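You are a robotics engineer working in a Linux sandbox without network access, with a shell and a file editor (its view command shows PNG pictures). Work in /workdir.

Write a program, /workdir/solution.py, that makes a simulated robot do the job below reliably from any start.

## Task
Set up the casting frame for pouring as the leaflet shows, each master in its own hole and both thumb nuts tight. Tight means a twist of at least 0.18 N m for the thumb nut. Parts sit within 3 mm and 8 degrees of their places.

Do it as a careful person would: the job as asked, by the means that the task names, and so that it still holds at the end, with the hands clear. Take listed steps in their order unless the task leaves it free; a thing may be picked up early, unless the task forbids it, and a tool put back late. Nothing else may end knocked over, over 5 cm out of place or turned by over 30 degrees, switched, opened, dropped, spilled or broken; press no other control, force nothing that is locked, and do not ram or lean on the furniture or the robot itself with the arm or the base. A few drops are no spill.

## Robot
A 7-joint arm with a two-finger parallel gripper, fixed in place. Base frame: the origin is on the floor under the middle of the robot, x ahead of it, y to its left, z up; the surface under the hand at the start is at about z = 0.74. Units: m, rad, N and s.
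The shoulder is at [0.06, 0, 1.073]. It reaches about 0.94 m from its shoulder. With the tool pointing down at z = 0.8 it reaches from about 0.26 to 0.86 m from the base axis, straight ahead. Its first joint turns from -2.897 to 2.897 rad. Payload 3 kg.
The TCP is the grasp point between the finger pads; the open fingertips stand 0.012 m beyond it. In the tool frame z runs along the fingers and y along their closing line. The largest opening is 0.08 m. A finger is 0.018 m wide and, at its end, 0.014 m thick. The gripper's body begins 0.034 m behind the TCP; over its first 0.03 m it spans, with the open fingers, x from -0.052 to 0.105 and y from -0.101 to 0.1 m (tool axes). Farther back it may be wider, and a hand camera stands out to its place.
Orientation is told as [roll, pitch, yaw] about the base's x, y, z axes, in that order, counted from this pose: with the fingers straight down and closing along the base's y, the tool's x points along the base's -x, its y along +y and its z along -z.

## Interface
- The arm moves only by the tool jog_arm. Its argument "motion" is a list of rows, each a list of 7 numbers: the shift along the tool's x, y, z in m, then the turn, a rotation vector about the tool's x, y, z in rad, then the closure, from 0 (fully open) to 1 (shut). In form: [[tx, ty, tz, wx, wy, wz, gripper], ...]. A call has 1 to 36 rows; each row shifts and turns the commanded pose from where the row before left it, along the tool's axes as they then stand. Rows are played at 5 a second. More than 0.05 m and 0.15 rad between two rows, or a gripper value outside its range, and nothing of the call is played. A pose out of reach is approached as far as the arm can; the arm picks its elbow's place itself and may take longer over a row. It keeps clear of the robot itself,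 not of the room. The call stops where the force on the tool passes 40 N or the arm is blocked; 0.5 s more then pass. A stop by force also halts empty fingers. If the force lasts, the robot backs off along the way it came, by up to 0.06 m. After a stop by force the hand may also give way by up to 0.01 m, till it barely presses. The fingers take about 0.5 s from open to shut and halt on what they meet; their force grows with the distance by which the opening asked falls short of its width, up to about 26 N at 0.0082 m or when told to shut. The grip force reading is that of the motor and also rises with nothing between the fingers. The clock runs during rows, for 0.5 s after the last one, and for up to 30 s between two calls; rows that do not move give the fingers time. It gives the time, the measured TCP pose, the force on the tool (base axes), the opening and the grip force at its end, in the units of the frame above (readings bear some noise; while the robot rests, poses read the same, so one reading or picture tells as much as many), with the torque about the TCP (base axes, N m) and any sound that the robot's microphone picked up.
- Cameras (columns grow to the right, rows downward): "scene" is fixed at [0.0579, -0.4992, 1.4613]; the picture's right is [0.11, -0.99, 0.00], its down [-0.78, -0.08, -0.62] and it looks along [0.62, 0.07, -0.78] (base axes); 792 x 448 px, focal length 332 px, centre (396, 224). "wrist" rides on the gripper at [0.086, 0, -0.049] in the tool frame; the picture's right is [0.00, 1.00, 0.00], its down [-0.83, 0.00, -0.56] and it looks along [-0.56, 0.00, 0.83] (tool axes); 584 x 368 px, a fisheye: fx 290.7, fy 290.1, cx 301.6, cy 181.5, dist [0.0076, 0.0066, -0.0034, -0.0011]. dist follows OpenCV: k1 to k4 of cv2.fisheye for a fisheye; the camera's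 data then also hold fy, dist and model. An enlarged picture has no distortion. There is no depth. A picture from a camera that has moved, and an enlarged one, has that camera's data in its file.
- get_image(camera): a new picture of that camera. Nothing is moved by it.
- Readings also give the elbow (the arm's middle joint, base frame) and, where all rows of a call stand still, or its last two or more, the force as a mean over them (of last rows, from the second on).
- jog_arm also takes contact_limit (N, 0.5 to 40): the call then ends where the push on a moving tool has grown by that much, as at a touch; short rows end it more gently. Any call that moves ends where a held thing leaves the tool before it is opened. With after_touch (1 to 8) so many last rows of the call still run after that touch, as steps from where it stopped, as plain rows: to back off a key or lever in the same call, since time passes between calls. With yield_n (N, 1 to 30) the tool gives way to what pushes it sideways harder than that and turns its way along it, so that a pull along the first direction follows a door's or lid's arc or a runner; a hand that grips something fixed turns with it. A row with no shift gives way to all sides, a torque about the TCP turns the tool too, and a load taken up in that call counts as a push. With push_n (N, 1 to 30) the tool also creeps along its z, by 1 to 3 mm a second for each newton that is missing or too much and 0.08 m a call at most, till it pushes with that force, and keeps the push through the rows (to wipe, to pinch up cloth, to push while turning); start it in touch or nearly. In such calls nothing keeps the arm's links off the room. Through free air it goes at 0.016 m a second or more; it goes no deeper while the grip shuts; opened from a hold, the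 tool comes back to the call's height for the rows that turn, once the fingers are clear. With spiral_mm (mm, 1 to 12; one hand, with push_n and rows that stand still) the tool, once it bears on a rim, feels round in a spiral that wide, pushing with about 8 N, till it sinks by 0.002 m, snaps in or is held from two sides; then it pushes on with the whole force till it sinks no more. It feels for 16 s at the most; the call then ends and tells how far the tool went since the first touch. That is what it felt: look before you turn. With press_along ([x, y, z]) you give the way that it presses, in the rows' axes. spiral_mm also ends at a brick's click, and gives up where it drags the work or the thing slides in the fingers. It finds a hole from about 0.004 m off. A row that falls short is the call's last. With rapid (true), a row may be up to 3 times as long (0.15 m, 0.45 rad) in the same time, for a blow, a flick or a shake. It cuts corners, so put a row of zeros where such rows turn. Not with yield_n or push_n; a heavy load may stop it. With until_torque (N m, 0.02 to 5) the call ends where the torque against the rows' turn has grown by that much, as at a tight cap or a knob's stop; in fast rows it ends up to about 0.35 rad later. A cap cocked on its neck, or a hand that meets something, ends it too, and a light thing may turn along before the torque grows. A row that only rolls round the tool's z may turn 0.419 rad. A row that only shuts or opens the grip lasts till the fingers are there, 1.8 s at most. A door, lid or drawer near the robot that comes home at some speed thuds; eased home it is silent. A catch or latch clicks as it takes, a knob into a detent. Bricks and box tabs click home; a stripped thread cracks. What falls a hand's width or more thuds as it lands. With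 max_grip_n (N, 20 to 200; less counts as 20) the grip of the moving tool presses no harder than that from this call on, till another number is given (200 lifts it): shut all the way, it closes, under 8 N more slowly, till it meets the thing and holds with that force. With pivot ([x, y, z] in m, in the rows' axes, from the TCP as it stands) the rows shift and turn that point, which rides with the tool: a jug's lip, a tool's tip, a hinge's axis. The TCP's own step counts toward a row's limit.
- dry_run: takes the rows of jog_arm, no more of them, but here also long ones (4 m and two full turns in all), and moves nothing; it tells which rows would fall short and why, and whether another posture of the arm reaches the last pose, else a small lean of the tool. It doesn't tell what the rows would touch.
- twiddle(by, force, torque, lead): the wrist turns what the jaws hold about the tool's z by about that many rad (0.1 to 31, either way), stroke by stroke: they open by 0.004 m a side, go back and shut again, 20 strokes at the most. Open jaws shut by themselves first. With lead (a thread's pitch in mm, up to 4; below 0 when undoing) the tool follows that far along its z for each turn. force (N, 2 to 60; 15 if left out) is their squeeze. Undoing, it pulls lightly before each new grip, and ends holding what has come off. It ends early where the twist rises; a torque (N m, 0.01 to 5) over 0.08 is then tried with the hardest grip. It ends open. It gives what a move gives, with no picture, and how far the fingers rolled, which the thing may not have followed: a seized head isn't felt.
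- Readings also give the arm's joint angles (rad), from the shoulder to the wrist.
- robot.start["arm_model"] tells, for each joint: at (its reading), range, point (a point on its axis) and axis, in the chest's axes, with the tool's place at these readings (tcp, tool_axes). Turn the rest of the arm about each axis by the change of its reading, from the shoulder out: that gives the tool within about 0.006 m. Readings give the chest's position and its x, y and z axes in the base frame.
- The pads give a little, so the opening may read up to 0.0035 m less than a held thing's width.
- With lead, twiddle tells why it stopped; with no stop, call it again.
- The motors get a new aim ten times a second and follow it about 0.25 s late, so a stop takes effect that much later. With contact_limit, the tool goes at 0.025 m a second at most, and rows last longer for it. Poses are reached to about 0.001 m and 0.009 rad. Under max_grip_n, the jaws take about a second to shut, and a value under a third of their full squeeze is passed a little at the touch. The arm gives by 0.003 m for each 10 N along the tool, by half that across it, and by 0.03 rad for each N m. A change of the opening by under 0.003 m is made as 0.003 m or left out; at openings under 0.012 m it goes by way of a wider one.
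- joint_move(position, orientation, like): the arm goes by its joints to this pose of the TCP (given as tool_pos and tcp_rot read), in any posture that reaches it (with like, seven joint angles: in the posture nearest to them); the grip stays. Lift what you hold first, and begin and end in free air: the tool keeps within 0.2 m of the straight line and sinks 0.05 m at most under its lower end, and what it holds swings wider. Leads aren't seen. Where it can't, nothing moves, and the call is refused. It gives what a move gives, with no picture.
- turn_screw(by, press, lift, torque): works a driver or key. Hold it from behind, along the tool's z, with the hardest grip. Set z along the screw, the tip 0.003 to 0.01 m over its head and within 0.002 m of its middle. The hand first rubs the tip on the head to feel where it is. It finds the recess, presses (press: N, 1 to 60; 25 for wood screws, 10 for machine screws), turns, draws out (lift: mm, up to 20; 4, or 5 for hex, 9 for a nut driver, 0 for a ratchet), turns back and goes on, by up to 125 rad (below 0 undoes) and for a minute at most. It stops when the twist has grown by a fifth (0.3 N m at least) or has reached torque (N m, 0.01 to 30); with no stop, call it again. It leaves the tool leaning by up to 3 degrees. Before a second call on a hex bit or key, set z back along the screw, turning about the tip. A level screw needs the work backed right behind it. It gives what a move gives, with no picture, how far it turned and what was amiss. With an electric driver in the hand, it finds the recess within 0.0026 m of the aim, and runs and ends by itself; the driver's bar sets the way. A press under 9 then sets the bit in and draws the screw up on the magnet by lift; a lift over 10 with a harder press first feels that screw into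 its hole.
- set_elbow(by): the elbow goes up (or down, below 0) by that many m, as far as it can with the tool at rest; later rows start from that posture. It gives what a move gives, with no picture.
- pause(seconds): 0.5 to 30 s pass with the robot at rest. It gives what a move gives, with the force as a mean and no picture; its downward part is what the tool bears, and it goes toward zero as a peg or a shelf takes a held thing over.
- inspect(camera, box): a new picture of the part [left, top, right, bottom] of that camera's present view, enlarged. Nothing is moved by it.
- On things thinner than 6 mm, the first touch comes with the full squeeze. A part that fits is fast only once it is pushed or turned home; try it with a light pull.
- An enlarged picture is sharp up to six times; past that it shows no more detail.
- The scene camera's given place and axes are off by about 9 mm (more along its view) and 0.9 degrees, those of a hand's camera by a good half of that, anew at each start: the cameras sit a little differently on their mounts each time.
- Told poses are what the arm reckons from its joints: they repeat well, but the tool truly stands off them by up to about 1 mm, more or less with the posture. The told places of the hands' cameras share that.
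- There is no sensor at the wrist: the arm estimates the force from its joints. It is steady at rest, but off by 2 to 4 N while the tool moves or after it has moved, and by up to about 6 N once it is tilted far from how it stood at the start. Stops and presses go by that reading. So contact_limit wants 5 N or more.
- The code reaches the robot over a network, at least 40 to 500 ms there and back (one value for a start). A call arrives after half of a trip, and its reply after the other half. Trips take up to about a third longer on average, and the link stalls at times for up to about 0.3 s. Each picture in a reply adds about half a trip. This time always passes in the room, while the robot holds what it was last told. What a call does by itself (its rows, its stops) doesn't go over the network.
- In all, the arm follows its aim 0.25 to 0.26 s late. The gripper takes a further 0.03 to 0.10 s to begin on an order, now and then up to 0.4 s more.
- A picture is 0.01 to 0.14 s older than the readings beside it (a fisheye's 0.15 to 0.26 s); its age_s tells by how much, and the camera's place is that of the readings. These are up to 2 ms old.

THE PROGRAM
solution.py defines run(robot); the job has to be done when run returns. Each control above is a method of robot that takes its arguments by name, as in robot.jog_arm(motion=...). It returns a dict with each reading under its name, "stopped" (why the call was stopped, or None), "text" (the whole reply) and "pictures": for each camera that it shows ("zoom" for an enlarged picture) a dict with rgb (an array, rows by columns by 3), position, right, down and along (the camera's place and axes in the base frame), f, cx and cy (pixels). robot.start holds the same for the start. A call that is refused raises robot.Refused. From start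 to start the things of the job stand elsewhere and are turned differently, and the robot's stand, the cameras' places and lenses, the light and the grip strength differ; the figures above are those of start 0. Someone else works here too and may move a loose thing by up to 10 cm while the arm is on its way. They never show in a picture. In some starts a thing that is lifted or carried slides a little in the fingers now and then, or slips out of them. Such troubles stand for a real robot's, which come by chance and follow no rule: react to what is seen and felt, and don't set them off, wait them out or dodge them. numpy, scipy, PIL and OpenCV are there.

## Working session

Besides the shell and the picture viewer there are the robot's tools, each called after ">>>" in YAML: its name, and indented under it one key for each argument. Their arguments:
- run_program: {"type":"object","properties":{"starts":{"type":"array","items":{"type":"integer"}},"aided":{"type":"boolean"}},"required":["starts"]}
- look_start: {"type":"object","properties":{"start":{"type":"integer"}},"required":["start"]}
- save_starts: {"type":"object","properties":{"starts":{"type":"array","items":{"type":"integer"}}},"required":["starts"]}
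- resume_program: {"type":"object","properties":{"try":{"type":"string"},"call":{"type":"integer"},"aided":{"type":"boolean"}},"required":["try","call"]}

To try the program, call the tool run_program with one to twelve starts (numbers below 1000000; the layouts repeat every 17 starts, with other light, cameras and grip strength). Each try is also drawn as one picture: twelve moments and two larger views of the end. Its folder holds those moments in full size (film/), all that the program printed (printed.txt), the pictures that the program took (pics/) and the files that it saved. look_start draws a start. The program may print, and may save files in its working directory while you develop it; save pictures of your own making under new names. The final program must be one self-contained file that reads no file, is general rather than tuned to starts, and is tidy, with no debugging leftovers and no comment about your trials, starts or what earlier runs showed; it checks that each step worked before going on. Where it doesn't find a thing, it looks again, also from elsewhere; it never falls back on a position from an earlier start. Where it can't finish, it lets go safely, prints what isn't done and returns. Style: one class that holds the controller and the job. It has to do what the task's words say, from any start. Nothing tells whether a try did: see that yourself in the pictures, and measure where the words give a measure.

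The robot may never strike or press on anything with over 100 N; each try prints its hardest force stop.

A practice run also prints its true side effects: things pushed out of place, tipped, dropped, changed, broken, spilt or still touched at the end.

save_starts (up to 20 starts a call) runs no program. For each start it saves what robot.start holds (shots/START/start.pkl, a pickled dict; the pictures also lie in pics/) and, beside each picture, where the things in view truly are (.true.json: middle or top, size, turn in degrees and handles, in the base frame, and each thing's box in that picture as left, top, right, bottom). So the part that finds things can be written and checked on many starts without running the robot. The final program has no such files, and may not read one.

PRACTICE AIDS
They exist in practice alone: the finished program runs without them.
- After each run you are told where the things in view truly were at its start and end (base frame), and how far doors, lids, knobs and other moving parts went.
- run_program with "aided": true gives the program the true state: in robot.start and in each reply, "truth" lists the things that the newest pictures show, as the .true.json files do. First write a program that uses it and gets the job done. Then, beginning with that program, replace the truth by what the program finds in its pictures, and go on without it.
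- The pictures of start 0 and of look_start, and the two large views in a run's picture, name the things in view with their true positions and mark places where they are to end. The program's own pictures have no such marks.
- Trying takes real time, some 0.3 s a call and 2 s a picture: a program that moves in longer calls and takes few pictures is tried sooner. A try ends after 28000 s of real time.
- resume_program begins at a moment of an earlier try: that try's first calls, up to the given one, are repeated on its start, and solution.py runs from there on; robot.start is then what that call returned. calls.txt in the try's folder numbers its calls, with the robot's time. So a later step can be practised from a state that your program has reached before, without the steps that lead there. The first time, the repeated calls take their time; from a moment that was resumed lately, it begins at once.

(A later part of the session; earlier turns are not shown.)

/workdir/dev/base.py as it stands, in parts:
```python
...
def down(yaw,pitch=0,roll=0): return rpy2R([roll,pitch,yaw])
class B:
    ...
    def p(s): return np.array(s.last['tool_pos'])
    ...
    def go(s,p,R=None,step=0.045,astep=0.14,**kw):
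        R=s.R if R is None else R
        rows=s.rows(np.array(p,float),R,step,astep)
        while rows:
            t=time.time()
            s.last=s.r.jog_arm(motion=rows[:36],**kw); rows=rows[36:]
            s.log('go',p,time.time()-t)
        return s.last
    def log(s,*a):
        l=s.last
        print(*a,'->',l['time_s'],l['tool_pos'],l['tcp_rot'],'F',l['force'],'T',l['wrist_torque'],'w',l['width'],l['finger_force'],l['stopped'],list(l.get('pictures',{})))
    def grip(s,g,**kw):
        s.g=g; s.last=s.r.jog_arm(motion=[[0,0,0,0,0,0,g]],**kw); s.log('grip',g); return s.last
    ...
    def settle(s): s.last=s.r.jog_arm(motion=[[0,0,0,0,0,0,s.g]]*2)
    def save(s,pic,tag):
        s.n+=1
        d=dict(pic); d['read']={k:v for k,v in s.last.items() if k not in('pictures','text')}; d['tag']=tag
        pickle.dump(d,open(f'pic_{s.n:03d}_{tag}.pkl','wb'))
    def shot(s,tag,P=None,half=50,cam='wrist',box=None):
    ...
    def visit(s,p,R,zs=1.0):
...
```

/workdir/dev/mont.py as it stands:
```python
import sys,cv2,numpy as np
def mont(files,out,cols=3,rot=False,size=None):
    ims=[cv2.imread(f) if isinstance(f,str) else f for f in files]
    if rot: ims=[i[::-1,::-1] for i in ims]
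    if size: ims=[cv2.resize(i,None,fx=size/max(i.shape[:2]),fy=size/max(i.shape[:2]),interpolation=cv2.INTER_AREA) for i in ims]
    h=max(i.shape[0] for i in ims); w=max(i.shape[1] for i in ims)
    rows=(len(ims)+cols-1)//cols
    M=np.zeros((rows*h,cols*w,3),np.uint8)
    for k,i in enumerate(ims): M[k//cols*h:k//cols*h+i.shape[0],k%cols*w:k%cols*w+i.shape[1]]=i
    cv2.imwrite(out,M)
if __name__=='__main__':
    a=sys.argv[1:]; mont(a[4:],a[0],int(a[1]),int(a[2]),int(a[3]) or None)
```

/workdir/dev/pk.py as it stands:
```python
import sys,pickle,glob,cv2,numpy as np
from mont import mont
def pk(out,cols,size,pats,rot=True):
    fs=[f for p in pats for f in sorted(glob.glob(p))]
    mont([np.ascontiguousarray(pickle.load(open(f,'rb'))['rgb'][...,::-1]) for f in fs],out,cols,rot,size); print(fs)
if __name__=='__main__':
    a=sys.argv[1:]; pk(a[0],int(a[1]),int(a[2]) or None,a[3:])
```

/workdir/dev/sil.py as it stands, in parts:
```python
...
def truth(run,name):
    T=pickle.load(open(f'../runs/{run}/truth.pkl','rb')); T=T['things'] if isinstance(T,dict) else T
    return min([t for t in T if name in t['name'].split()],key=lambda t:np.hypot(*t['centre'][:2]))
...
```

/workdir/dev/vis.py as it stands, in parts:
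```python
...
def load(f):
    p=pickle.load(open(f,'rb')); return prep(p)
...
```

```bash
cd /workdir; python3 -c "
import pickle
T=pickle.load(open('runs/009_start0/truth.pkl','rb'))
print(type(T)); 
for t in (T['things'] if isinstance(T,dict) else T): print(t)
if isinstance(T,dict): print({k:v for k,v in T.items() if k!='things'})
"; cat shots/0/pics/*.true.json | head -50
```

```text
<class 'list'>
{'name': 'casting plate', 'centre': [0.638, -0.043, 0.794], 'size': [0.244, 0.14, 0.107], 'yaw': -88.0, 'tilt': 0, 'foot_top_z': [0.74, 0.847]}
{'name': 'locating cone', 'centre': [0.802, -0.122, 0.754], 'size': [0.02, 0.02, 0.028], 'yaw': 135.0, 'tilt': 0, 'foot_top_z': [0.74, 0.768]}
{'name': 'owl master', 'centre': [0.618, -0.555, 0.77], 'size': [0.027, 0.023, 0.059], 'yaw': 51.0, 'tilt': 0, 'foot_top_z': [0.74, 0.799]}
{'name': 'cat master', 'centre': [0.567, -0.214, 0.768], 'size': [0.024, 0.023, 0.056], 'yaw': -113.0, 'tilt': 0, 'foot_top_z': [0.74, 0.796]}
{'name': 'rabbit master', 'centre': [0.501, -0.138, 0.767], 'size': [0.02, 0.027, 0.053], 'yaw': 132.0, 'tilt': 0, 'foot_top_z': [0.74, 0.793]}
{'name': 'penguin master', 'centre': [0.784, -0.413, 0.767], 'size': [0.031, 0.027, 0.054], 'yaw': -34.0, 'tilt': 0, 'foot_top_z': [0.74, 0.794]}
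{'name': 'mushroom master', 'centre': [0.739, -0.293, 0.765], 'size': [0.027, 0.026, 0.049], 'yaw': -140.0, 'tilt': 0, 'foot_top_z': [0.74, 0.789]}
{'name': 'pawn master', 'centre': [0.707, -0.37, 0.769], 'size': [0.025, 0.025, 0.059], 'yaw': -22.0, 'tilt': 0, 'foot_top_z': [0.74, 0.799]}
{'name': 'locating cone', 'centre': [0.665, -0.511, 0.754], 'size': [0.02, 0.02, 0.028], 'yaw': 177.0, 'tilt': 0, 'foot_top_z': [0.74, 0.768]}
{'name': 'long wall', 'centre': [0.657, 0.231, 0.782], 'size': [0.19, 0.006, 0.072], 'yaw': -101.0, 'tilt': 0, 'foot_top_z': [0.746, 0.818]}
{'name': 'short wall', 'centre': [0.563, 0.25, 0.782], 'size': [0.122, 0.006, 0.072], 'yaw': -101.0, 'tilt': 0, 'foot_top_z': [0.746, 0.818]}
{'name': 'long wall', 'centre': [0.704, 0.221, 0.782], 'size': [0.19, 0.006, 0.072], 'yaw': -101.0, 'tilt': 0, 'foot_top_z': [0.746, 0.818]}
{'name': 'short wall', 'centre': [0.61, 0.24, 0.782], 'size': [0.122, 0.006, 0.072], 'yaw': -101.0, 'tilt': 0, 'foot_top_z': [0.746, 0.818]}
{'name': 'clamp bar', 'centre': [0.457, -0.367, 0.746], 'size': [0.238, 0.02, 0.012], 'yaw': 107.0, 'tilt': 0, 'foot_top_z': [0.74, 0.752]}
{'name': 'thumb nut', 'centre': [0.457, 0.14, 0.747], 'size': [0.03, 0.03, 0.014], 'yaw': 84.0, 'tilt': 0, 'foot_top_z': [0.74, 0.754]}
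{'name': 'thumb nut', 'centre': [0.802, -0.056, 0.747], 'size': [0.03, 0.03, 0.014], 'yaw': 137.0, 'tilt': 0, 'foot_top_z': [0.74, 0.754]}
{"time_s": 0.0, "things": [{"name": "casting plate", "centre": [0.638, -0.043, 0.794], "size": [0.244, 0.14, 0.107], "yaw": -88.0, "tilt": 0, "foot_top_z": [0.74, 0.847], "box": [207, 179, 309, 229]}, {"name": "locating cone", "centre": [0.802, -0.122, 0.754], "size": [0.02, 0.02, 0.028], "yaw": 135.0, "tilt": 0, "foot_top_z": [0.74, 0.768], "box": [300, 163, 307, 171]}, {"name": "owl master", "centre": [0.618, -0.555, 0.77], "size": [0.027, 0.023, 0.059], "yaw": 51.0, "tilt": 0, "foot_top_z": [0.74, 0.799], "box": [438, 211, 448, 228]}, {"name": "cat master", "centre": [0.567, -0.214, 0.768], "size": [0.024, 0.023, 0.056], "yaw": -113.0, "tilt": 0, "foot_top_z": [0.74, 0.796], "box": [306, 220, 318, 234]}, {"name": "rabbit master", "centre": [0.501, -0.138, 0.767], "size": [0.02, 0.027, 0.053], "yaw": 132.0, "tilt": 0, "foot_top_z": [0.74, 0.793], "box": [270, 237, 282, 252]}, {"name": "penguin master", "centre": [0.784, -0.413, 0.767], "size": [0.031, 0.027, 0.054], "yaw": -34.0, "tilt": 0, "foot_top_z": [0.74, 0.794], "box": [393, 166, 401, 181]}, {"name": "mushroom master", "centre": [0.739, -0.293, 0.765], "size": [0.027, 0.026, 0.049], "yaw": -140.0, "tilt": 0, "foot_top_z": [0.74, 0.789], "box": [348, 175, 358, 189]}, {"name": "pawn master", "centre": [0.707, -0.37, 0.769], "size": [0.025, 0.025, 0.059], "yaw": -22.0, "tilt": 0, "foot_top_z": [0.74, 0.799], "box": [374, 183, 383, 199]}, {"name": "locating cone", "centre": [0.665, -0.511, 0.754], "size": [0.02, 0.02, 0.028], "yaw": 177.0, "tilt": 0, "foot_top_z": [0.74, 0.768], "box": [424, 204, 431, 214]}, {"name": "long wall", "centre": [0.657, 0.231, 0.782], "size": [0.19, 0.006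, 0.072], "yaw": -101.0, "tilt": 0, "foot_top_z": [0.746, 0.818], "box": [131, 171, 199, 201]}, {"name": "short wall", "centre": [0.563, 0.25, 0.782], "size": [0.122, 0.006, 0.072], "yaw": -101.0, "tilt": 0, "foot_top_z": [0.746, 0.818], "box": [113, 197, 165, 223]}, {"name": "long wall", "centre": [0.704, 0.221, 0.782], "size": [0.19, 0.006, 0.072], "yaw": -101.0, "tilt": 0, "foot_top_z": [0.746, 0.818], "box": [144, 160, 209, 189]}, {"name": "short wall", "centre": [0.61, 0.24, 0.782], "size": [0.122, 0.006, 0.072], "yaw": -101.0, "tilt": 0, "foot_top_z": [0.746, 0.818], "box": [127, 185, 177, 210]}, {"name": "clamp bar", "centre": [0.457, -0.367, 0.746], "size": [0.238, 0.02, 0.012], "yaw": 107.0, "tilt": 0, "foot_top_z": [0.74, 0.752], "box": [313, 259, 412, 286]}, {"name": "thumb nut", "centre": [0.457, 0.14, 0.747], "size": [0.03, 0.03, 0.014], "yaw": 84.0, "tilt": 0, "foot_top_z": [0.74, 0.754], "box": [158, 249, 173, 261]}, {"name": "thumb nut", "centre": [0.802, -0.056, 0.747], "size": [0.03, 0.03, 0.014], "yaw": 137.0, "tilt": 0, "foot_top_z": [0.74, 0.754], "box": [278, 163, 289, 172]}]}{"time_s": 0.0, "things": [{"name": "casting plate", "centre": [0.638, -0.043, 0.794], "size": [0.244, 0.14, 0.107], "yaw": -88.0, "tilt": 0, "foot_top_z": [0.74, 0.847], "box": [170, 106, 374, 213]}, {"name": "locating cone", "centre": [0.802, -0.122, 0.754], "size": [0.02, 0.02, 0.028], "yaw": 135.0, "tilt": 0, "foot_top_z": [0.74, 0.768], "box": [226, 240, 240, 256]}, {"name": "owl master", "centre": [0.618, -0.555, 0.77], "size": [0.027, 0.023, 0.059], "yaw": 51.0, "tilt": 0, "foot_top_z": [0.74, 0.799], "box": [-5, 151, 19, 174]}, {"name": "cat master", "centre": [0.567, -0.214, 0.768], "size": [0.024, 0.023, 0.056], "yaw": -113.0, "tilt": 0, "foot_top_z": [0.74, 0.796], "box":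 [124, 106, 153, 131]}, {"name": "rabbit master", "centre": [0.501, -0.138, 0.767], "size": [0.02, 0.027, 0.053], "yaw": 132.0, "tilt": 0, "foot_top_z": [0.74, 0.793], "box": [174, 51, 200, 76]}, {"name": "penguin master", "centre": [0.784, -0.413, 0.767], "size": [0.031, 0.027, 0.054], "yaw": -34.0, "tilt": 0, "foot_top_z": [0.74, 0.794], "box": [76, 223, 98, 248]}, {"name": "mushroom master", "centre": [0.739, -0.293, 0.765], "size": [0.027, 0.026, 0.049], "yaw": -140.0, "tilt": 0, "foot_top_z": [0.74, 0.789], "box": [117, 208, 139, 234]}, {"name": "pawn master", "centre": [0.707, -0.37, 0.769], "size": [0.025, 0.025, 0.059], "yaw": -22.0, "tilt": 0, "foot_top_z": [0.74, 0.799], "box": [76, 192, 99, 219]}, {"name": "locating cone", "centre": [0.665, -0.511, 0.754], "size": [0.02, 0.02, 0.028], "yaw": 177.0, "tilt": 0, "foot_top_z": [0.74, 0.768], "box": [28, 172, 40, 185]}, {"name": "long wall", "centre": [0.657, 0.231, 0.782], "size": [0.19, 0.006, 0.072], "yaw": -101.0, "tilt": 0, "foot_top_z": [0.746, 0.818], "box": [410, 163, 527, 217]}, {"name": "short wall", "centre": [0.563, 0.25, 0.782], "size": [0.122, 0.006, 0.072], "yaw": -101.0, "tilt": 0, "foot_top_z": [0.746, 0.818], "box": [459, 104, 548, 153]}, {"name": "long wall", "centre": [0.704, 0.221, 0.782], "size": [0.19, 0.006, 0.072], "yaw": -101.0, "tilt": 0, "foot_top_z": [0.746, 0.818], "box": [395, 190, 512, 244]}, {"name": "short wall", "centre": [0.61, 0.24, 0.782], "size": [0.122, 0.006, 0.072], "yaw": -101.0, "tilt": 0, "foot_top_z": [0.746, 0.818], "box": [445, 138, 531, 183]}, {"name": "clamp bar", "centre": [0.457, -0.367, 0.746], "size": [0.238, 0.02, 0.012], "yaw": 107.0, "tilt": 0, "foot_top_z": [0.74, 0.752], "box": [7, 1, 111, 98]}, {"name": "thumb nut", "centre": [0.457, 0.14, 0.747], "size":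 [0.03, 0.03, 0.014], "yaw": 84.0, "tilt": 0, "foot_top_z": [0.74, 0.754], "box": [416, 9, 449, 41]}, {"name": "thumb nut", "centre": [0.802, -0.056, 0.747], "size": [0.03, 0.03, 0.014], "yaw": 137.0, "tilt": 0, "foot_top_z": [0.74, 0.754], "box": [262, 237, 281, 255]}]}
```

```bash
cd /workdir/dev; OPENBLAS_NUM_THREADS=1 python3 fitp.py | grep -A1 start0; cd ..; cat > dev/exp1.py <<'E'
def Rz(a): return Rot.from_rotvec([0,0,a]).as_matrix()
OFF={'cat':(2,1.5),'rabbit':(0,2),'penguin':(0,.5),'owl':(0,-.7),'mushroom':(.5,0),'pawn':(0,0),'cone':(0,0)}
def run(robot):
    b=B(robot); log=b.log; b.log=lambda *a:None
    T=robot.start['truth']; pickle.dump(T,open('truth.pkl','wb'))
    def get(n,T=T): return [t for t in T if n in t['name'].split()]
    def tell(n,near):
        r=robot.get_image(camera='wrist'); c=get(n,r['truth'])
        if c:
            t=min(c,key=lambda t:np.linalg.norm(np.array(t['centre'][:2])-near[:2])); print('   truth',t['name'],t['centre'],t['yaw'],t['tilt'],t['foot_top_z'])
        b.save(r['pictures']['wrist'],'full')
    def fine(p,R):
        b.go(p,R); b.settle()
        for i in range(3):
            if np.linalg.norm(b.p-p)<2e-4: break
            b.go(p,R); b.settle()
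    def width(w,**kw): b.grip(float(np.clip(1-w/0.08,0,1)),**kw)
    C=np.array([0.638,-0.043,0.756]); py=np.radians(-88); Rp=Rz(py)
    def wrap(a): return (a+np.pi)%(2*np.pi)-np.pi
    cones=sorted(get('cone'),key=lambda t:t['centre'][0])
    plan=[(cones[0],'cone',54,20,0,19,20),(get('pawn')[0],'pawn',18,20,0,47,15),(get('mushroom')[0],'mushroom',-18,20,0,41,26),(get('penguin')[0],'penguin',-54,20,0,30,20),
          (cones[1],'cone',-54,-20,np.pi/2,19,20),(get('owl')[0],'owl',-18,-20,np.pi/2,47,21),(get('cat')[0],'cat',18,-20,np.pi/2,46,14),(get('rabbit')[0],'rabbit',54,-20,np.pi/2,35,11)]
    for t,n,hx,hy,rel,h,w in plan:
        y=np.radians(t['yaw']); P=np.array([*t['centre'][:2],0.74])-Rz(y)@[*OFF[n],0]*1e-3
        az=np.arctan2(P[1],P[0])
        if n in('cone','pawn'): y=az-np.pi/2-(rel and np.pi/2)
        opts=[(wrap(y+rel+k*np.pi),wrap(py+rel+k*np.pi)) for k in(0,1)]
        g,e=min(opts,key=lambda o:max(abs(wrap(o[0]-az)),abs(o[1])))
        if n=='cone': g=az
        cy={'cat':-3.4,'rabbit':-4.6,'owl':-.9}.get(n,0)*1e-3
        G=P+Rz(y)@[0,cy,h*1e-3]
        print('==',n,np.degrees([g,e]).round())
        width(0.05)
        if not b.visit(G+[0,0,0.06],down(g),0.93): print('unreachable'); continue
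        b.shot('pre_'+n,P+[0,0,0.03],80)
        fine(G,down(g)); b.shot('at_'+n,P+[0,0,0.03],110)
        b.grip(1,max_grip_n=20); b.settle(); log('gripped'); b.shot('in_'+n,P+[0,0,0.03],110); tell(n,P)
        b.go(G+[0,0,0.03]); b.go([*G[:2],0.93]); log('lifted')
        H=C+Rp@[hx*1e-3,hy*1e-3,0]; E=H+Rp@[0,cy,h*1e-3-0.006]
        b.visit(E+[0,0,0.05],down(e),0.93); b.shot('held_'+n,b.p-[0,0,h*1e-3-0.03],110); tell(n,H)
        fine(E+[0,0,0.009],down(e)); b.shot('over_'+n,b.p-[0,0,h*1e-3-0.02],110); log('over'); 
        b.go(E-[0,0,0.002],step=0.002,contact_limit=6); log('down dz %.1f'%((b.p[2]-E[2])*1e3)); tell(n,H)
        width(b.last['width']+0.007); b.settle(); log('open')
        b.go([*b.p[:2],0.84]); tell(n,H); b.go([*b.p[:2],0.93])
    L=sorted(get('long'),key=lambda t:t['centre'][0]); S=sorted(get('short'),key=lambda t:t['centre'][0])
    for t,n,x,y,e in[(L[0],'long',0,45.5,py),(L[1],'long',0,-45.5,py),(S[0],'short',79.5,0,py+np.pi/2),(S[1],'short',-79.5,0,py+np.pi/2)]:
        print('==',n)
        G=np.array([*t['centre'][:2],0.815]); g=np.radians(t['yaw'])
        width(0.025); b.visit(G+[0,0,0.04],down(g),0.93); b.shot('pre_'+n,box=[120,0,480,360]); fine(G,down(g))
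        b.grip(1,max_grip_n=200); b.settle(); log('gripped')
        b.go(G+[0,0,0.03],step=0.01); log('up'); b.go([*G[:2],0.94]); tell(n,G)
        E=C+Rp@[x*1e-3,y*1e-3,0]; E[2]=0.817
        top=0.008 if n=='long' else 0.072
        b.visit(E+[0,0,0.11],down(e),0.94); tell(n,E)
        fine(E+[0,0,top+0.004],down(e)); tell(n,E); log('over')
        b.go(E-[0,0,0.003],step=0.003,contact_limit=8); log('down dz %.1f'%((b.p[2]-E[2])*1e3)); tell(n,E)
        width(0.025); b.settle(); b.go([*b.p[:2],0.94]); tell(n,E)
    t=get('bar')[0]; print('== bar')
    G=np.array([*t['centre'][:2],0.7535]); g=wrap(np.radians(t['yaw'])+np.pi)
    width(0.045); b.visit(G+[0,0,0.04],down(g),0.93); b.shot('pre_bar',box=[120,0,480,360]); fine(G,down(g)); b.grip(1); b.settle(); log('gripped')
    b.go([*G[:2],0.93]); E=np.array([*C[:2],0.82+0.0135]); b.visit(E+[0,0,0.05],down(py),0.93); tell('bar',E)
    fine(E+[0,0,0.031],down(py)); tell('bar',E)
    b.go(E-[0,0,0.003],step=0.003,contact_limit=8); log('down dz %.1f'%((b.p[2]-E[2])*1e3)); tell('bar',E)
    width(0.04); b.settle(); b.go([*b.p[:2],0.94]); tell('bar',E)
    for t,x in zip(get('nut'),(-109,109)):
        print('== nut')
        G=np.array([*t['centre'][:2],0.755]); g=np.arctan2(G[1],G[0])
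        width(0.05); b.visit(G+[0,0,0.04],down(g),0.93); b.shot('pre_nut',G,80); fine(G,down(g)); b.grip(1,max_grip_n=25); b.settle(); log('gripped')
        b.go([*G[:2],0.93]); E=C+Rp@[x*1e-3,0,0]; E[2]=0.847+0.015
        b.visit(E+[0,0,0.03],down(0),0.93); b.shot('held_nut',b.p-[0,0,0.02],110); fine(E+[0,0,0.004],down(0)); b.shot('over_nut',b.p-[0,0,0.02],110)
        b.go(E-[0,0,0.012],step=0.002,contact_limit=6); log('down dz %.1f'%((b.p[2]-E[2])*1e3)); tell('nut',E)
        for i in range(4):
            b.last=robot.twiddle(by=31,force=15,torque=0.25,lead=1.25); log('tw'); print(b.last['text']); tell('nut',E)
        width(0.05); b.go([*b.p[:2],0.94]); tell('nut',E)
E
cat dev/base.py dev/exp1.py > solution.py
```

```text
009_start0 {'L': 120.59, 'W': 68.88, 'H': 15.46, 'hx1': 17.92, 'hx2': 53.76, 'hy': 19.93, 'hr': 6.1, 'gy': 45.35, 'gyw': 3.84, 'gx': 79.14, 'gxw': 3.76, 'lx': 23.99, 'ly0': 53.93, 'ly1': 65.87} 
  pose [638.46 -42.66 -87.85] d [ 6.1  -2.95 -0.1  -5.96 -2.91  0.38 -0.  ] med 0.25777107326422566 shift rms [0.14 0.16 0.06]
--
009_start0 {'L': 120.91, 'W': 69.06, 'H': 15.93, 'hx1': 17.98, 'hx2': 53.93, 'hy': 19.99, 'hr': 6.12, 'gy': 45.5, 'gyw': 3.86, 'gx': 79.35, 'gxw': 3.8, 'lx': 24.01, 'ly0': 54.07, 'ly1': 66.03} 
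  pose [638.54 -42.73 -87.68] d [ 5.2  -2.84 -0.68 -6.01  0.11 -1.76 -2.56] med 0.24975379084363214 shift rms [0.09 0.11 0.06]
```

>>> run_program:
  starts: [0]
  aided: true

```text
start 0: the program ran to its end; ended at 815 s after 505 calls; force stops 7, the hardest at 213 N; side effects: none; picture: runs/010_start0/film.png
truly, at the start (base frame, m): casting plate middle [0.638, -0.043, 0.794], turned -88.0 degrees; locating cone middle [0.802, -0.122, 0.754], turned 135.0 degrees; owl master middle [0.618, -0.555, 0.77], turned 51.0 degrees; cat master middle [0.567, -0.214, 0.768], turned -113.0 degrees; rabbit master middle [0.501, -0.138, 0.767], turned 132.0 degrees; penguin master middle [0.784, -0.413, 0.767], turned -34.0 degrees; mushroom master middle [0.739, -0.293, 0.765], turned -140.0 degrees; pawn master middle [0.707, -0.37, 0.769], turned -22.0 degrees; locating cone middle [0.665, -0.511, 0.754], turned 177.0 degrees; long wall middle [0.657, 0.231, 0.782], turned -101.0 degrees; short wall middle [0.563, 0.25, 0.782], turned -101.0 degrees; long wall middle [0.704, 0.221, 0.782], turned -101.0 degrees; short wall middle [0.61, 0.24, 0.782], turned -101.0 degrees; clamp bar middle [0.457, -0.367, 0.746], turned 107.0 degrees; thumb nut middle [0.457, 0.14, 0.747], turned 84.0 degrees; thumb nut middle [0.802, -0.056, 0.747], turned 137.0 degrees
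truly, at the end (base frame, m): casting plate middle [0.639, -0.045, 0.794], turned -90.0 degrees; locating cone middle [0.619, 0.009, 0.764], turned 151.0 degrees; owl master middle [0.637, -0.001, 0.767], turned 159.0 degrees; cat master middle [0.62, -0.065, 0.777], turned -89.0 degrees; rabbit master middle [0.501, -0.138, 0.767], turned 132.0 degrees; penguin master middle [0.784, -0.413, 0.767], turned -34.0 degrees; mushroom master middle [0.659, -0.028, 0.774], turned -90.0 degrees; pawn master middle [0.659, -0.063, 0.779], turned 12.0 degrees; locating cone middle [0.659, -0.099, 0.764], turned 124.0 degrees; long wall middle [0.739, -0.045, 0.751], turned -90.0 degrees; short wall middle [0.639, -0.123, 0.785], turned 0.0 degrees; long wall middle [0.594, -0.044, 0.785], turned -90.0 degrees; short wall middle [0.647, 0.035, 0.801], turned -1.0 degrees; clamp bar middle [0.639, -0.046, 0.839], turned 90.0 degrees; thumb nut middle [0.605, 0.067, 0.763], turned -122.0 degrees; thumb nut middle [0.639, -0.151, 0.837], turned 78.0 degrees
0449
finger_force: 0.1
joint angles: [0.29, 0.559, -0.56, 2.004, 0.461, 0.714, 2.073]
elbow: [0.2899, 0.023, 1.304]
chest position: [-0.0001, 0.0, 1.073]
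chest axes: [[1.0, 0.0, 0.0], [0.0, 1.0, 0.0], [0.0, 0.0, 1.0]]
stops so far: 7, the hardest at 213 N
fingers rolled: 18.326
strokes: 7
   truth thumb nut [0.641, -0.152, 0.844] 165.0 0 [0.837, 0.851]
tw -> 712.7 [0.64, -0.1513, 0.8483] [0.0, 0.004, -2.637] F [0.3, 0.4, 0.2] T [-0.01, -0.2, -0.15] w 0.0447 0.1 None []
time_s: 712.7
tool_pos: [0.64, -0.1513, 0.8483]
tcp_rot: [0.0, 0.004, -2.637]
force: [0.3, 0.4, 0.2]
mean force: [-0.22, 0.36, 0.2]
wrist_torque: [-0.01, -0.2, -0.15]
width: 0.0447
finger_force: 0.1
joint angles: [0.3, 0.56, -0.565, 2.016, 0.468, 0.689, 2.072]
elbow: [0.2898, 0.0251, 1.304]
chest position: [-0.0001, 0.0, 1.073]
chest axes: [[1.0, 0.0, 0.0], [0.0, 1.0, 0.0], [0.0, 0.0, 1.0]]
stops so far: 7, the hardest at 213 N
fingers rolled: 15.708
strokes: 6
   truth thumb nut [0.64, -0.152, 0.84] -16.0 0 [0.833, 0.847]
tw -> 774.3 [0.6407, -0.1508, 0.8473] [0.006, -0.002, -2.63] F [-0.8, 0.4, -0.9] T [0.05, -0.2, -0.07] w 0.0447 0.0 None []
time_s: 774.3
tool_pos: [0.6407, -0.1508, 0.8473]
tcp_rot: [0.006, -0.002, -2.63]
force: [-0.8, 0.4, -0.9]
mean force: [-1.25, 0.38, -0.92]
wrist_torque: [0.05, -0.2, -0.07]
width: 0.0447
finger_force: 0.0
joint angles: [0.293, 0.56, -0.557, 2.016, 0.452, 0.684, 2.08]
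elbow: [0.29, 0.0241, 1.303]
chest position: [-0.0001, 0.0, 1.073]
chest axes: [[1.0, 0.0, 0.0], [0.0, 1.0, 0.0], [0.0, 0.0, 1.0]]
stops so far: 7, the hardest at 213 N
fingers rolled: 15.708
strokes: 6
   truth thumb nut [0.639, -0.151, 0.837] 164.0 0 [0.83, 0.844]
tw -> 813.0 [0.6402, -0.151, 0.8474] [0.002, -0.007, -0.548] F [-0.5, -1.0, -0.6] T [0.27, -0.11, -0.04] w 0.0451 0.1 the twist at the wrist rose to the torque asked for []
time_s: 813.0
tool_pos: [0.6402, -0.151, 0.8474]
tcp_rot: [0.002, -0.007, -0.548]
force: [-0.5, -1.0, -0.6]
mean force: [-0.5, -0.99, -0.62]
wrist_torque: [0.27, -0.11, -0.04]
width: 0.0451
finger_force: 0.1
joint angles: [-0.093, 0.482, -0.162, 2.039, 0.127, 0.625, 0.208]
elbow: [0.276, -0.0331, 1.3151]
chest position: [-0.0001, 0.0, 1.073]
chest axes: [[1.0, 0.0, 0.0], [0.0, 1.0, 0.0], [0.0, 0.0, 1.0]]
stops so far: 7, the hardest at 213 N
fingers rolled: 3.7
strokes: 4
stopped: the twist at the wrist rose to the torque asked for
   truth thumb nut [0.639, -0.151, 0.837] 78.0 0 [0.83, 0.844]
   truth thumb nut [0.639, -0.151, 0.837] 78.0 0 [0.83, 0.844]
```

```bash
cd /workdir; grep -E '^(==|   truth|gripped|lifted|over|down|open|up|tw|unreach|refused|fingers rolled|strokes|stopped)' runs/010_start0/printed.txt | cut -c1-190
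```

```text
== cone [-38. -88.]
gripped -> 16.7 [0.6662, -0.5118, 0.7637] [-0.014, -0.003, -0.654] F [-0.1, -1.6, 27.1] T [-1.06, 1.24, 0.14] w 0.0187 18.1 None []
   truth locating cone [0.665, -0.512, 0.754] 177.0 0 [0.74, 0.768]
lifted -> 19.2 [0.6648, -0.512, 0.9308] [0.042, 0.009, -0.653] F [1.4, 1.2, -0.6] T [-0.06, 0.23, -0.1] w 0.0187 18.0 None []
   truth locating cone [0.66, -0.095, 0.808] 126.0 0 [0.794, 0.822]
over -> 31.2 [0.6596, -0.0965, 0.7783] [0.003, 0.003, -1.529] F [0.7, -2.1, -1.9] T [0.08, 0.1, -0.03] w 0.0187 18.0 None []
down dz 5.4 -> 32.7 [0.6596, -0.0965, 0.7744] [0.005, 0.005, -1.529] F [1.2, -0.4, -0.6] T [0.08, 0.1, -0.09] w 0.0187 18.6 stopped in row 4: the force on the tool changed by as much as was 
   truth locating cone [0.659, -0.096, 0.764] 127.0 2 [0.749, 0.779]
open -> 34.7 [0.6595, -0.0953, 0.7744] [0.005, 0.005, -1.529] F [-0.2, 0.1, -1.3] T [0.12, 0.01, -0.18] w 0.0257 0.0 None []
   truth locating cone [0.659, -0.096, 0.764] 126.0 0 [0.75, 0.778]
== pawn [-118.  -88.]
gripped -> 52.2 [0.7071, -0.3699, 0.7868] [-0.006, 0.005, -2.052] F [-1.4, 0.0, -0.6] T [0.1, -0.1, -0.03] w 0.0141 18.8 None []
   truth pawn master [0.707, -0.37, 0.769] -22.0 1 [0.74, 0.799]
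lifted -> 54.4 [0.7057, -0.369, 0.9305] [-0.005, 0.006, -2.053] F [-0.8, 0.6, -1.8] T [0.06, -0.05, 0.13] w 0.0141 19.5 None []
   truth pawn master [0.658, -0.061, 0.829] 14.0 1 [0.8, 0.859]
over -> 65.7 [0.6587, -0.0603, 0.8065] [0.005, 0.002, -1.534] F [0.0, 1.0, -0.9] T [-0.16, 0.03, -0.1] w 0.0139 18.7 None []
down dz -0.6 -> 67.5 [0.6583, -0.0606, 0.7964] [0.005, 0.002, -1.534] F [-1.3, 0.8, 3.2] T [-0.18, -0.03, -0.06] w 0.0141 19.1 None []
   truth pawn master [0.658, -0.06, 0.779] 14.0 0 [0.75, 0.808]
open -> 69.5 [0.6584, -0.0606, 0.7948] [-0.004, 0.002, -1.534] F [-1.1, 1.0, -1.2] T [-0.17, -0.17, -0.03] w 0.0209 0.3 None []
   truth pawn master [0.658, -0.06, 0.779] 14.0 0 [0.75, 0.808]
== mushroom [40. 92.]
gripped -> 89.1 [0.7389, -0.2925, 0.7813] [-0.002, 0.002, 0.695] F [0.5, -0.3, -1.9] T [0.11, 0.11, -0.12] w 0.0249 18.0 None []
   truth mushroom master [0.739, -0.293, 0.765] -140.0 1 [0.74, 0.789]
lifted -> 91.2 [0.7384, -0.2925, 0.9304] [0.0, 0.004, 0.695] F [-0.3, 0.7, -1.5] T [-0.07, -0.01, 0.02] w 0.0249 17.5 None []
   truth mushroom master [0.658, -0.024, 0.824] -88.0 1 [0.8, 0.849]
over -> 102.4 [0.6577, -0.0245, 0.8003] [0.003, -0.002, 1.606] F [-1.0, -0.1, -0.9] T [0.14, -0.01, -0.06] w 0.0249 17.7 None []
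down dz 4.9 -> 104.0 [0.6574, -0.0245, 0.7959] [0.003, -0.002, 1.606] F [-1.1, 0.1, -1.0] T [0.15, -0.1, -0.09] w 0.0246 18.1 stopped in row 5: the force on the tool changed by as much as wa
   truth mushroom master [0.657, -0.025, 0.779] -88.0 0 [0.754, 0.804]
open -> 106.4 [0.6574, -0.0245, 0.7959] [0.003, -0.002, 1.606] F [-1.0, 0.2, -0.7] T [0.14, -0.09, -0.09] w 0.0317 0.0 None []
   truth mushroom master [0.657, -0.026, 0.774] -88.0 0 [0.75, 0.799]
== penguin [-34. -88.]
unreachable
== cone [-9.  2.]
gripped -> 125.4 [0.8019, -0.1222, 0.759] [0.003, 0.0, -0.15] F [-0.5, 0.1, -1.3] T [0.02, -0.16, -0.06] w 0.0189 18.7 None []
   truth locating cone [0.802, -0.123, 0.754] 136.0 0 [0.74, 0.768]
lifted -> 127.7 [0.8029, -0.122, 0.9301] [0.003, 0.002, -0.15] F [-0.1, 0.7, -1.9] T [-0.19, -0.03, -0.13] w 0.0189 18.7 None []
   truth locating cone [0.617, 0.01, 0.815] 147.0 0 [0.8, 0.829]
over -> 139.7 [0.6234, 0.012, 0.8065] [0.05, -0.064, 0.065] F [-0.3, 0.6, 1.3] T [0.1, -0.05, 0.0] w 0.0189 17.6 None []
down dz 5.4 -> 144.6 [0.6169, 0.01, 0.7744] [0.051, -0.065, 0.063] F [0.8, 0.8, 1.4] T [-0.02, 0.17, -0.03] w 0.0189 17.9 stopped in row 21: the force on the tool changed by as much as was a
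   truth locating cone [0.617, 0.01, 0.77] 148.0 5 [0.755, 0.785]
open -> 146.6 [0.617, 0.0097, 0.7745] [0.051, -0.065, 0.063] F [0.5, 0.9, 0.2] T [-0.01, 0.11, -0.07] w 0.026 0.1 None []
   truth locating cone [0.619, 0.012, 0.764] 152.0 0 [0.75, 0.778]
== owl [141.   2.]
gripped -> 166.9 [0.6185, -0.5556, 0.7872] [0.003, 0.002, 2.461] F [-0.6, -0.3, -2.1] T [0.17, 0.03, -0.03] w 0.0255 17.8 None []
   truth owl master [0.618, -0.556, 0.77] 51.0 1 [0.74, 0.8]
lifted -> 169.1 [0.6181, -0.5548, 0.93] [0.003, 0.002, 2.461] F [-0.6, 0.5, -1.5] T [-0.04, 0.01, -0.14] w 0.0255 17.8 None []
   truth owl master [0.616, -0.027, 0.829] -88.0 2 [0.799, 0.859]
over -> 177.9 [0.6164, -0.0258, 0.806] [-0.003, 0.0, 0.032] F [0.4, 1.4, -0.3] T [0.14, 0.05, 0.0] w 0.0255 18.1 None []
down dz 6.1 -> 179.5 [0.6176, -0.0259, 0.8031] [-0.003, -0.002, 0.032] F [0.3, 1.2, -0.1] T [0.17, 0.07, 0.05] w 0.0255 18.1 stopped in row 5: the force on the tool changed by as much as was
   truth owl master [0.617, -0.026, 0.786] -88.0 2 [0.755, 0.816]
open -> 181.5 [0.6168, -0.0259, 0.8033] [-0.003, -0.002, 0.032] F [0.3, 1.6, -0.6] T [0.1, 0.1, 0.04] w 0.0326 0.1 None []
   truth owl master [0.638, 0.006, 0.767] 169.0 86 [0.748, 0.787]
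== cat [-23.   2.]
gripped -> 198.1 [0.5635, -0.2104, 0.7858] [-0.004, 0.002, -0.396] F [-1.8, 0.7, -0.6] T [0.01, -0.07, -0.13] w 0.0136 15.4 None []
   truth cat master [0.567, -0.214, 0.768] -113.0 0 [0.74, 0.796]
lifted -> 200.2 [0.5629, -0.2103, 0.9297] [-0.005, 0.003, -0.396] F [0.2, 0.1, -1.6] T [0.02, -0.02, -0.07] w 0.0139 15.9 None []
   truth cat master [0.618, -0.065, 0.828] -88.0 2 [0.8, 0.856]
over -> 210.4 [0.6158, -0.0618, 0.8048] [0.004, 0.003, 0.033] F [0.3, 0.3, -1.1] T [0.02, 0.07, -0.06] w 0.0139 16.2 None []
down dz 5.4 -> 211.9 [0.6151, -0.0615, 0.8014] [0.002, 0.0, 0.037] F [0.0, 1.5, -0.4] T [0.04, -0.08, -0.06] w 0.0139 16.1 stopped in row 4: the force on the tool changed by as much as was a
   truth cat master [0.619, -0.064, 0.783] -88.0 2 [0.755, 0.812]
open -> 214.0 [0.6151, -0.0615, 0.8014] [0.002, 0.0, 0.038] F [-0.2, 1.4, -0.4] T [0.04, -0.08, -0.06] w 0.0209 0.2 None []
   truth cat master [0.621, -0.062, 0.777] -89.0 0 [0.75, 0.805]
== rabbit [-138.    2.]
unreachable
== long
gripped -> 232.7 [0.6569, 0.2309, 0.8146] [0.0, 0.002, -1.761] F [0.0, 0.4, -1.7] T [0.2, 0.0, -0.11] w 0.0055 26.1 None []
up -> 234.1 [0.6569, 0.2309, 0.8452] [0.0, 0.0, -1.761] F [-0.1, -0.2, -1.6] T [0.08, -0.06, -0.24] w 0.0055 26.4 None []
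   truth long wall [0.656, 0.23, 0.908] -101.0 0 [0.871, 0.944]
   truth long wall [0.683, -0.041, 0.894] -88.0 0 [0.858, 0.931]
   truth long wall [0.684, -0.042, 0.796] -88.0 0 [0.76, 0.832]
over -> 246.5 [0.684, -0.0418, 0.8287] [-0.003, 0.0, -1.538] F [-0.7, 0.1, -1.8] T [0.0, -0.07, -0.05] w 0.0055 26.1 None []
down dz 7.6 -> 248.1 [0.6835, -0.0418, 0.8246] [-0.005, 0.0, -1.538] F [-0.4, 0.9, -0.5] T [-0.17, -0.06, -0.03] w 0.0055 25.7 stopped in row 5: the force on the tool changed by as much as w
   truth long wall [0.683, -0.042, 0.792] -88.0 1 [0.756, 0.828]
   truth long wall [0.727, -0.041, 0.753] -88.0 107 [0.739, 0.767]
== long
gripped -> 266.4 [0.7044, 0.2213, 0.8148] [-0.002, -0.005, -1.77] F [-0.5, 1.9, -0.1] T [0.0, -0.27, -0.11] w 0.0055 26.3 None []
up -> 267.8 [0.7036, 0.2213, 0.8446] [0.0, -0.005, -1.768] F [-1.3, 0.9, -2.6] T [0.02, -0.25, -0.11] w 0.0055 26.1 None []
   truth long wall [0.704, 0.221, 0.906] -101.0 0 [0.87, 0.942]
   truth long wall [0.592, -0.044, 0.894] -88.0 0 [0.858, 0.931]
   truth long wall [0.593, -0.044, 0.797] -88.0 1 [0.76, 0.833]
over -> 280.1 [0.5934, -0.0445, 0.8296] [-0.004, 0.0, -1.539] F [-0.2, 0.7, -1.7] T [0.15, -0.09, 0.04] w 0.0055 25.9 None []
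down dz 7.2 -> 281.5 [0.5931, -0.0448, 0.8242] [0.005, 0.002, -1.539] F [0.9, 0.6, -0.8] T [0.19, 0.0, -0.07] w 0.0055 25.1 stopped in row 4: the force on the tool changed by as much as was 
   truth long wall [0.593, -0.044, 0.791] -88.0 1 [0.754, 0.828]
   truth long wall [0.591, -0.045, 0.785] -89.0 6 [0.749, 0.821]
== short
gripped -> 299.3 [0.5637, 0.2501, 0.8141] [-0.005, -0.002, -1.768] F [-0.4, -0.1, 0.2] T [0.03, 0.04, -0.01] w 0.0055 25.7 None []
up -> 300.7 [0.5625, 0.2499, 0.8447] [-0.005, -0.002, -1.766] F [0.3, -0.1, -1.4] T [0.28, 0.02, -0.14] w 0.0055 26.4 None []
   truth short wall [0.562, 0.249, 0.909] -101.0 0 [0.873, 0.945]
   truth short wall [0.64, -0.122, 0.896] 2.0 0 [0.859, 0.932]
   truth short wall [0.64, -0.123, 0.861] 2.0 0 [0.825, 0.897]
over -> 314.4 [0.6407, -0.1224, 0.8932] [0.0, -0.003, 0.037] F [-0.8, -0.3, -0.7] T [0.17, -0.02, -0.05] w 0.0055 25.9 None []
down dz 27.3 -> 318.9 [0.6409, -0.1223, 0.8443] [0.0, -0.01, 0.034] F [0.4, 0.3, -0.5] T [0.01, -0.44, -0.23] w 0.0055 25.9 stopped in row 19: the force on the tool changed by as much as was
   truth short wall [0.64, -0.123, 0.812] 2.0 2 [0.774, 0.85]
   truth short wall [0.64, -0.125, 0.785] 1.0 1 [0.749, 0.821]
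== short
gripped -> 337.5 [0.61, 0.2393, 0.8147] [-0.004, -0.009, -1.761] F [-0.9, 0.4, -1.2] T [0.05, -0.12, -0.04] w 0.0055 26.0 None []
up -> 338.9 [0.61, 0.2397, 0.8447] [-0.005, -0.009, -1.761] F [-0.7, 0.5, -0.7] T [0.18, 0.18, -0.06] w 0.0055 26.2 None []
   truth short wall [0.609, 0.241, 0.908] -101.0 0 [0.872, 0.944]
   truth short wall [0.633, 0.036, 0.895] 2.0 0 [0.858, 0.931]
   truth short wall [0.632, 0.036, 0.86] 2.0 0 [0.824, 0.896]
over -> 352.4 [0.6346, 0.0371, 0.8926] [0.0, -0.004, 0.033] F [-1.0, 0.3, -1.4] T [0.14, -0.16, -0.1] w 0.0055 26.1 None []
down dz 71.7 -> 353.9 [0.6349, 0.037, 0.8887] [0.0, -0.004, 0.033] F [-0.5, -0.5, -0.8] T [0.25, -0.21, -0.08] w 0.0055 25.8 stopped in row 4: the force on the tool changed by as much as was
   truth short wall [0.632, 0.036, 0.856] 2.0 2 [0.819, 0.894]
   truth short wall [0.646, 0.033, 0.801] 1.0 18 [0.748, 0.854]
== bar
gripped -> 369.4 [0.457, -0.367, 0.7534] [0.005, -0.002, -1.271] F [0.9, 0.0, -0.8] T [0.02, 0.03, -0.13] w 0.0198 25.9 None []
   truth clamp bar [0.638, -0.042, 0.874] 92.0 0 [0.868, 0.88]
   truth clamp bar [0.638, -0.044, 0.855] 92.0 0 [0.849, 0.861]
down dz 28.6 -> 384.9 [0.6389, -0.0436, 0.8621] [0.002, 0.0, -1.534] F [-1.0, 0.5, 1.6] T [-0.24, 0.09, -0.2] w 0.0198 25.6 stopped in row 4: the force on the tool changed by as much as was 
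   truth clamp bar [0.639, -0.044, 0.853] 92.0 0 [0.847, 0.859]
   truth clamp bar [0.638, -0.044, 0.853] 92.0 0 [0.847, 0.859]
== nut
gripped -> 403.1 [0.4567, 0.1397, 0.7554] [-0.002, -0.002, 0.295] F [-1.3, 0.0, 0.0] T [0.15, -0.1, -0.12] w 0.029 26.0 None []
down dz 9.5 -> 416.2 [0.6363, 0.0656, 0.8715] [-0.009, -0.007, -0.002] F [0.1, -0.3, 1.7] T [-0.05, -0.16, -0.11] w 0.0288 26.5 stopped in row 2: the force on the tool passed its limit at 44
   truth thumb nut [0.636, 0.065, 0.866] 72.0 0 [0.859, 0.873]
tw -> 479.5 [0.635, 0.0661, 0.8709] [-0.005, 0.002, -2.281] F [-0.4, 0.5, -0.1] T [-0.15, -0.03, 0.0] w 0.0449 0.1 None []
fingers rolled: 17.977
strokes: 7
   truth thumb nut [0.635, 0.063, 0.863] 124.0 7 [0.854, 0.873]
tw -> 540.5 [0.631, 0.0657, 0.8709] [-0.009, 0.012, -2.29] F [-0.6, 0.1, -0.3] T [0.1, -0.11, 0.0] w 0.0449 0.1 None []
fingers rolled: 15.708
strokes: 6
   truth thumb nut [0.632, 0.064, 0.864] -56.0 7 [0.855, 0.873]
tw -> 558.3 [0.6302, 0.0663, 0.8709] [0.009, -0.007, 0.85] F [-1.0, -0.4, 0.5] T [0.07, -0.28, -0.24] w 0.0 10.9 the grip shut on nothing []
fingers rolled: 0.0
strokes: 0
stopped: the grip shut on nothing
   truth thumb nut [0.605, 0.066, 0.763] -122.0 180 [0.756, 0.77]
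tw -> 560.5 [0.6302, 0.0663, 0.8709] [0.009, -0.007, 0.85] F [-0.9, -0.4, 0.8] T [0.06, -0.25, -0.24] w 0.0 10.7 the jaws are shut, and hold nothing []
fingers rolled: 0.0
strokes: 0
stopped: the jaws are shut, and hold nothing
   truth thumb nut [0.605, 0.066, 0.763] -122.0 180 [0.756, 0.77]
   truth thumb nut [0.605, 0.066, 0.763] -122.0 180 [0.756, 0.77]
== nut
gripped -> 577.4 [0.8019, -0.0555, 0.7549] [0.0, 0.003, -0.077] F [-0.2, 1.8, -0.1] T [-0.14, 0.03, -0.08] w 0.029 26.0 None []
down dz -6.9 -> 592.0 [0.6418, -0.1514, 0.8551] [0.0, -0.003, 0.002] F [-1.1, -0.5, 0.5] T [0.21, -0.15, 0.04] w 0.0286 25.7 stopped in row 8: the force on the tool changed by as much as was
   truth thumb nut [0.641, -0.152, 0.847] 136.0 0 [0.84, 0.854]
tw -> 653.5 [0.6413, -0.1514, 0.8513] [-0.012, 0.0, -2.634] F [1.3, 0.8, -0.1] T [-0.09, 0.17, -0.09] w 0.0449 0.1 None []
fingers rolled: 18.326
strokes: 7
   truth thumb nut [0.641, -0.152, 0.844] 165.0 0 [0.837, 0.851]
tw -> 712.7 [0.64, -0.1513, 0.8483] [0.0, 0.004, -2.637] F [0.3, 0.4, 0.2] T [-0.01, -0.2, -0.15] w 0.0447 0.1 None []
fingers rolled: 15.708
strokes: 6
   truth thumb nut [0.64, -0.152, 0.84] -16.0 0 [0.833, 0.847]
tw -> 774.3 [0.6407, -0.1508, 0.8473] [0.006, -0.002, -2.63] F [-0.8, 0.4, -0.9] T [0.05, -0.2, -0.07] w 0.0447 0.0 None []
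fingers rolled: 15.708
strokes: 6
   truth thumb nut [0.639, -0.151, 0.837] 164.0 0 [0.83, 0.844]
tw -> 813.0 [0.6402, -0.151, 0.8474] [0.002, -0.007, -0.548] F [-0.5, -1.0, -0.6] T [0.27, -0.11, -0.04] w 0.0451 0.1 the twist at the wrist rose to the torque asked for []
fingers rolled: 3.7
strokes: 4
stopped: the twist at the wrist rose to the torque asked for
   truth thumb nut [0.639, -0.151, 0.837] 78.0 0 [0.83, 0.844]
   truth thumb nut [0.639, -0.151, 0.837] 78.0 0 [0.83, 0.844]
```

View /workdir/runs/010_start0/film.png

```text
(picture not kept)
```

```bash
cd /workdir; head -5 runs/010_start0/calls.txt | cut -c1-250; grep -n -i -E 'limit at|passed|blocked|refus' runs/010_start0/calls.txt | cut -c1-330; cd dev; python3 pk.py ../m.png 5 320 '../runs/010_start0/pic_*_at_*' '../runs/010_start0/pic_*_held_*' '../runs/010_start0/pic_*_over_*' >/dev/null
```

```text
1 0.9 s jog_arm
2 4.2 s joint_move
3 5.4 s jog_arm
4 6.4 s jog_arm
5 6.5 s inspect
```

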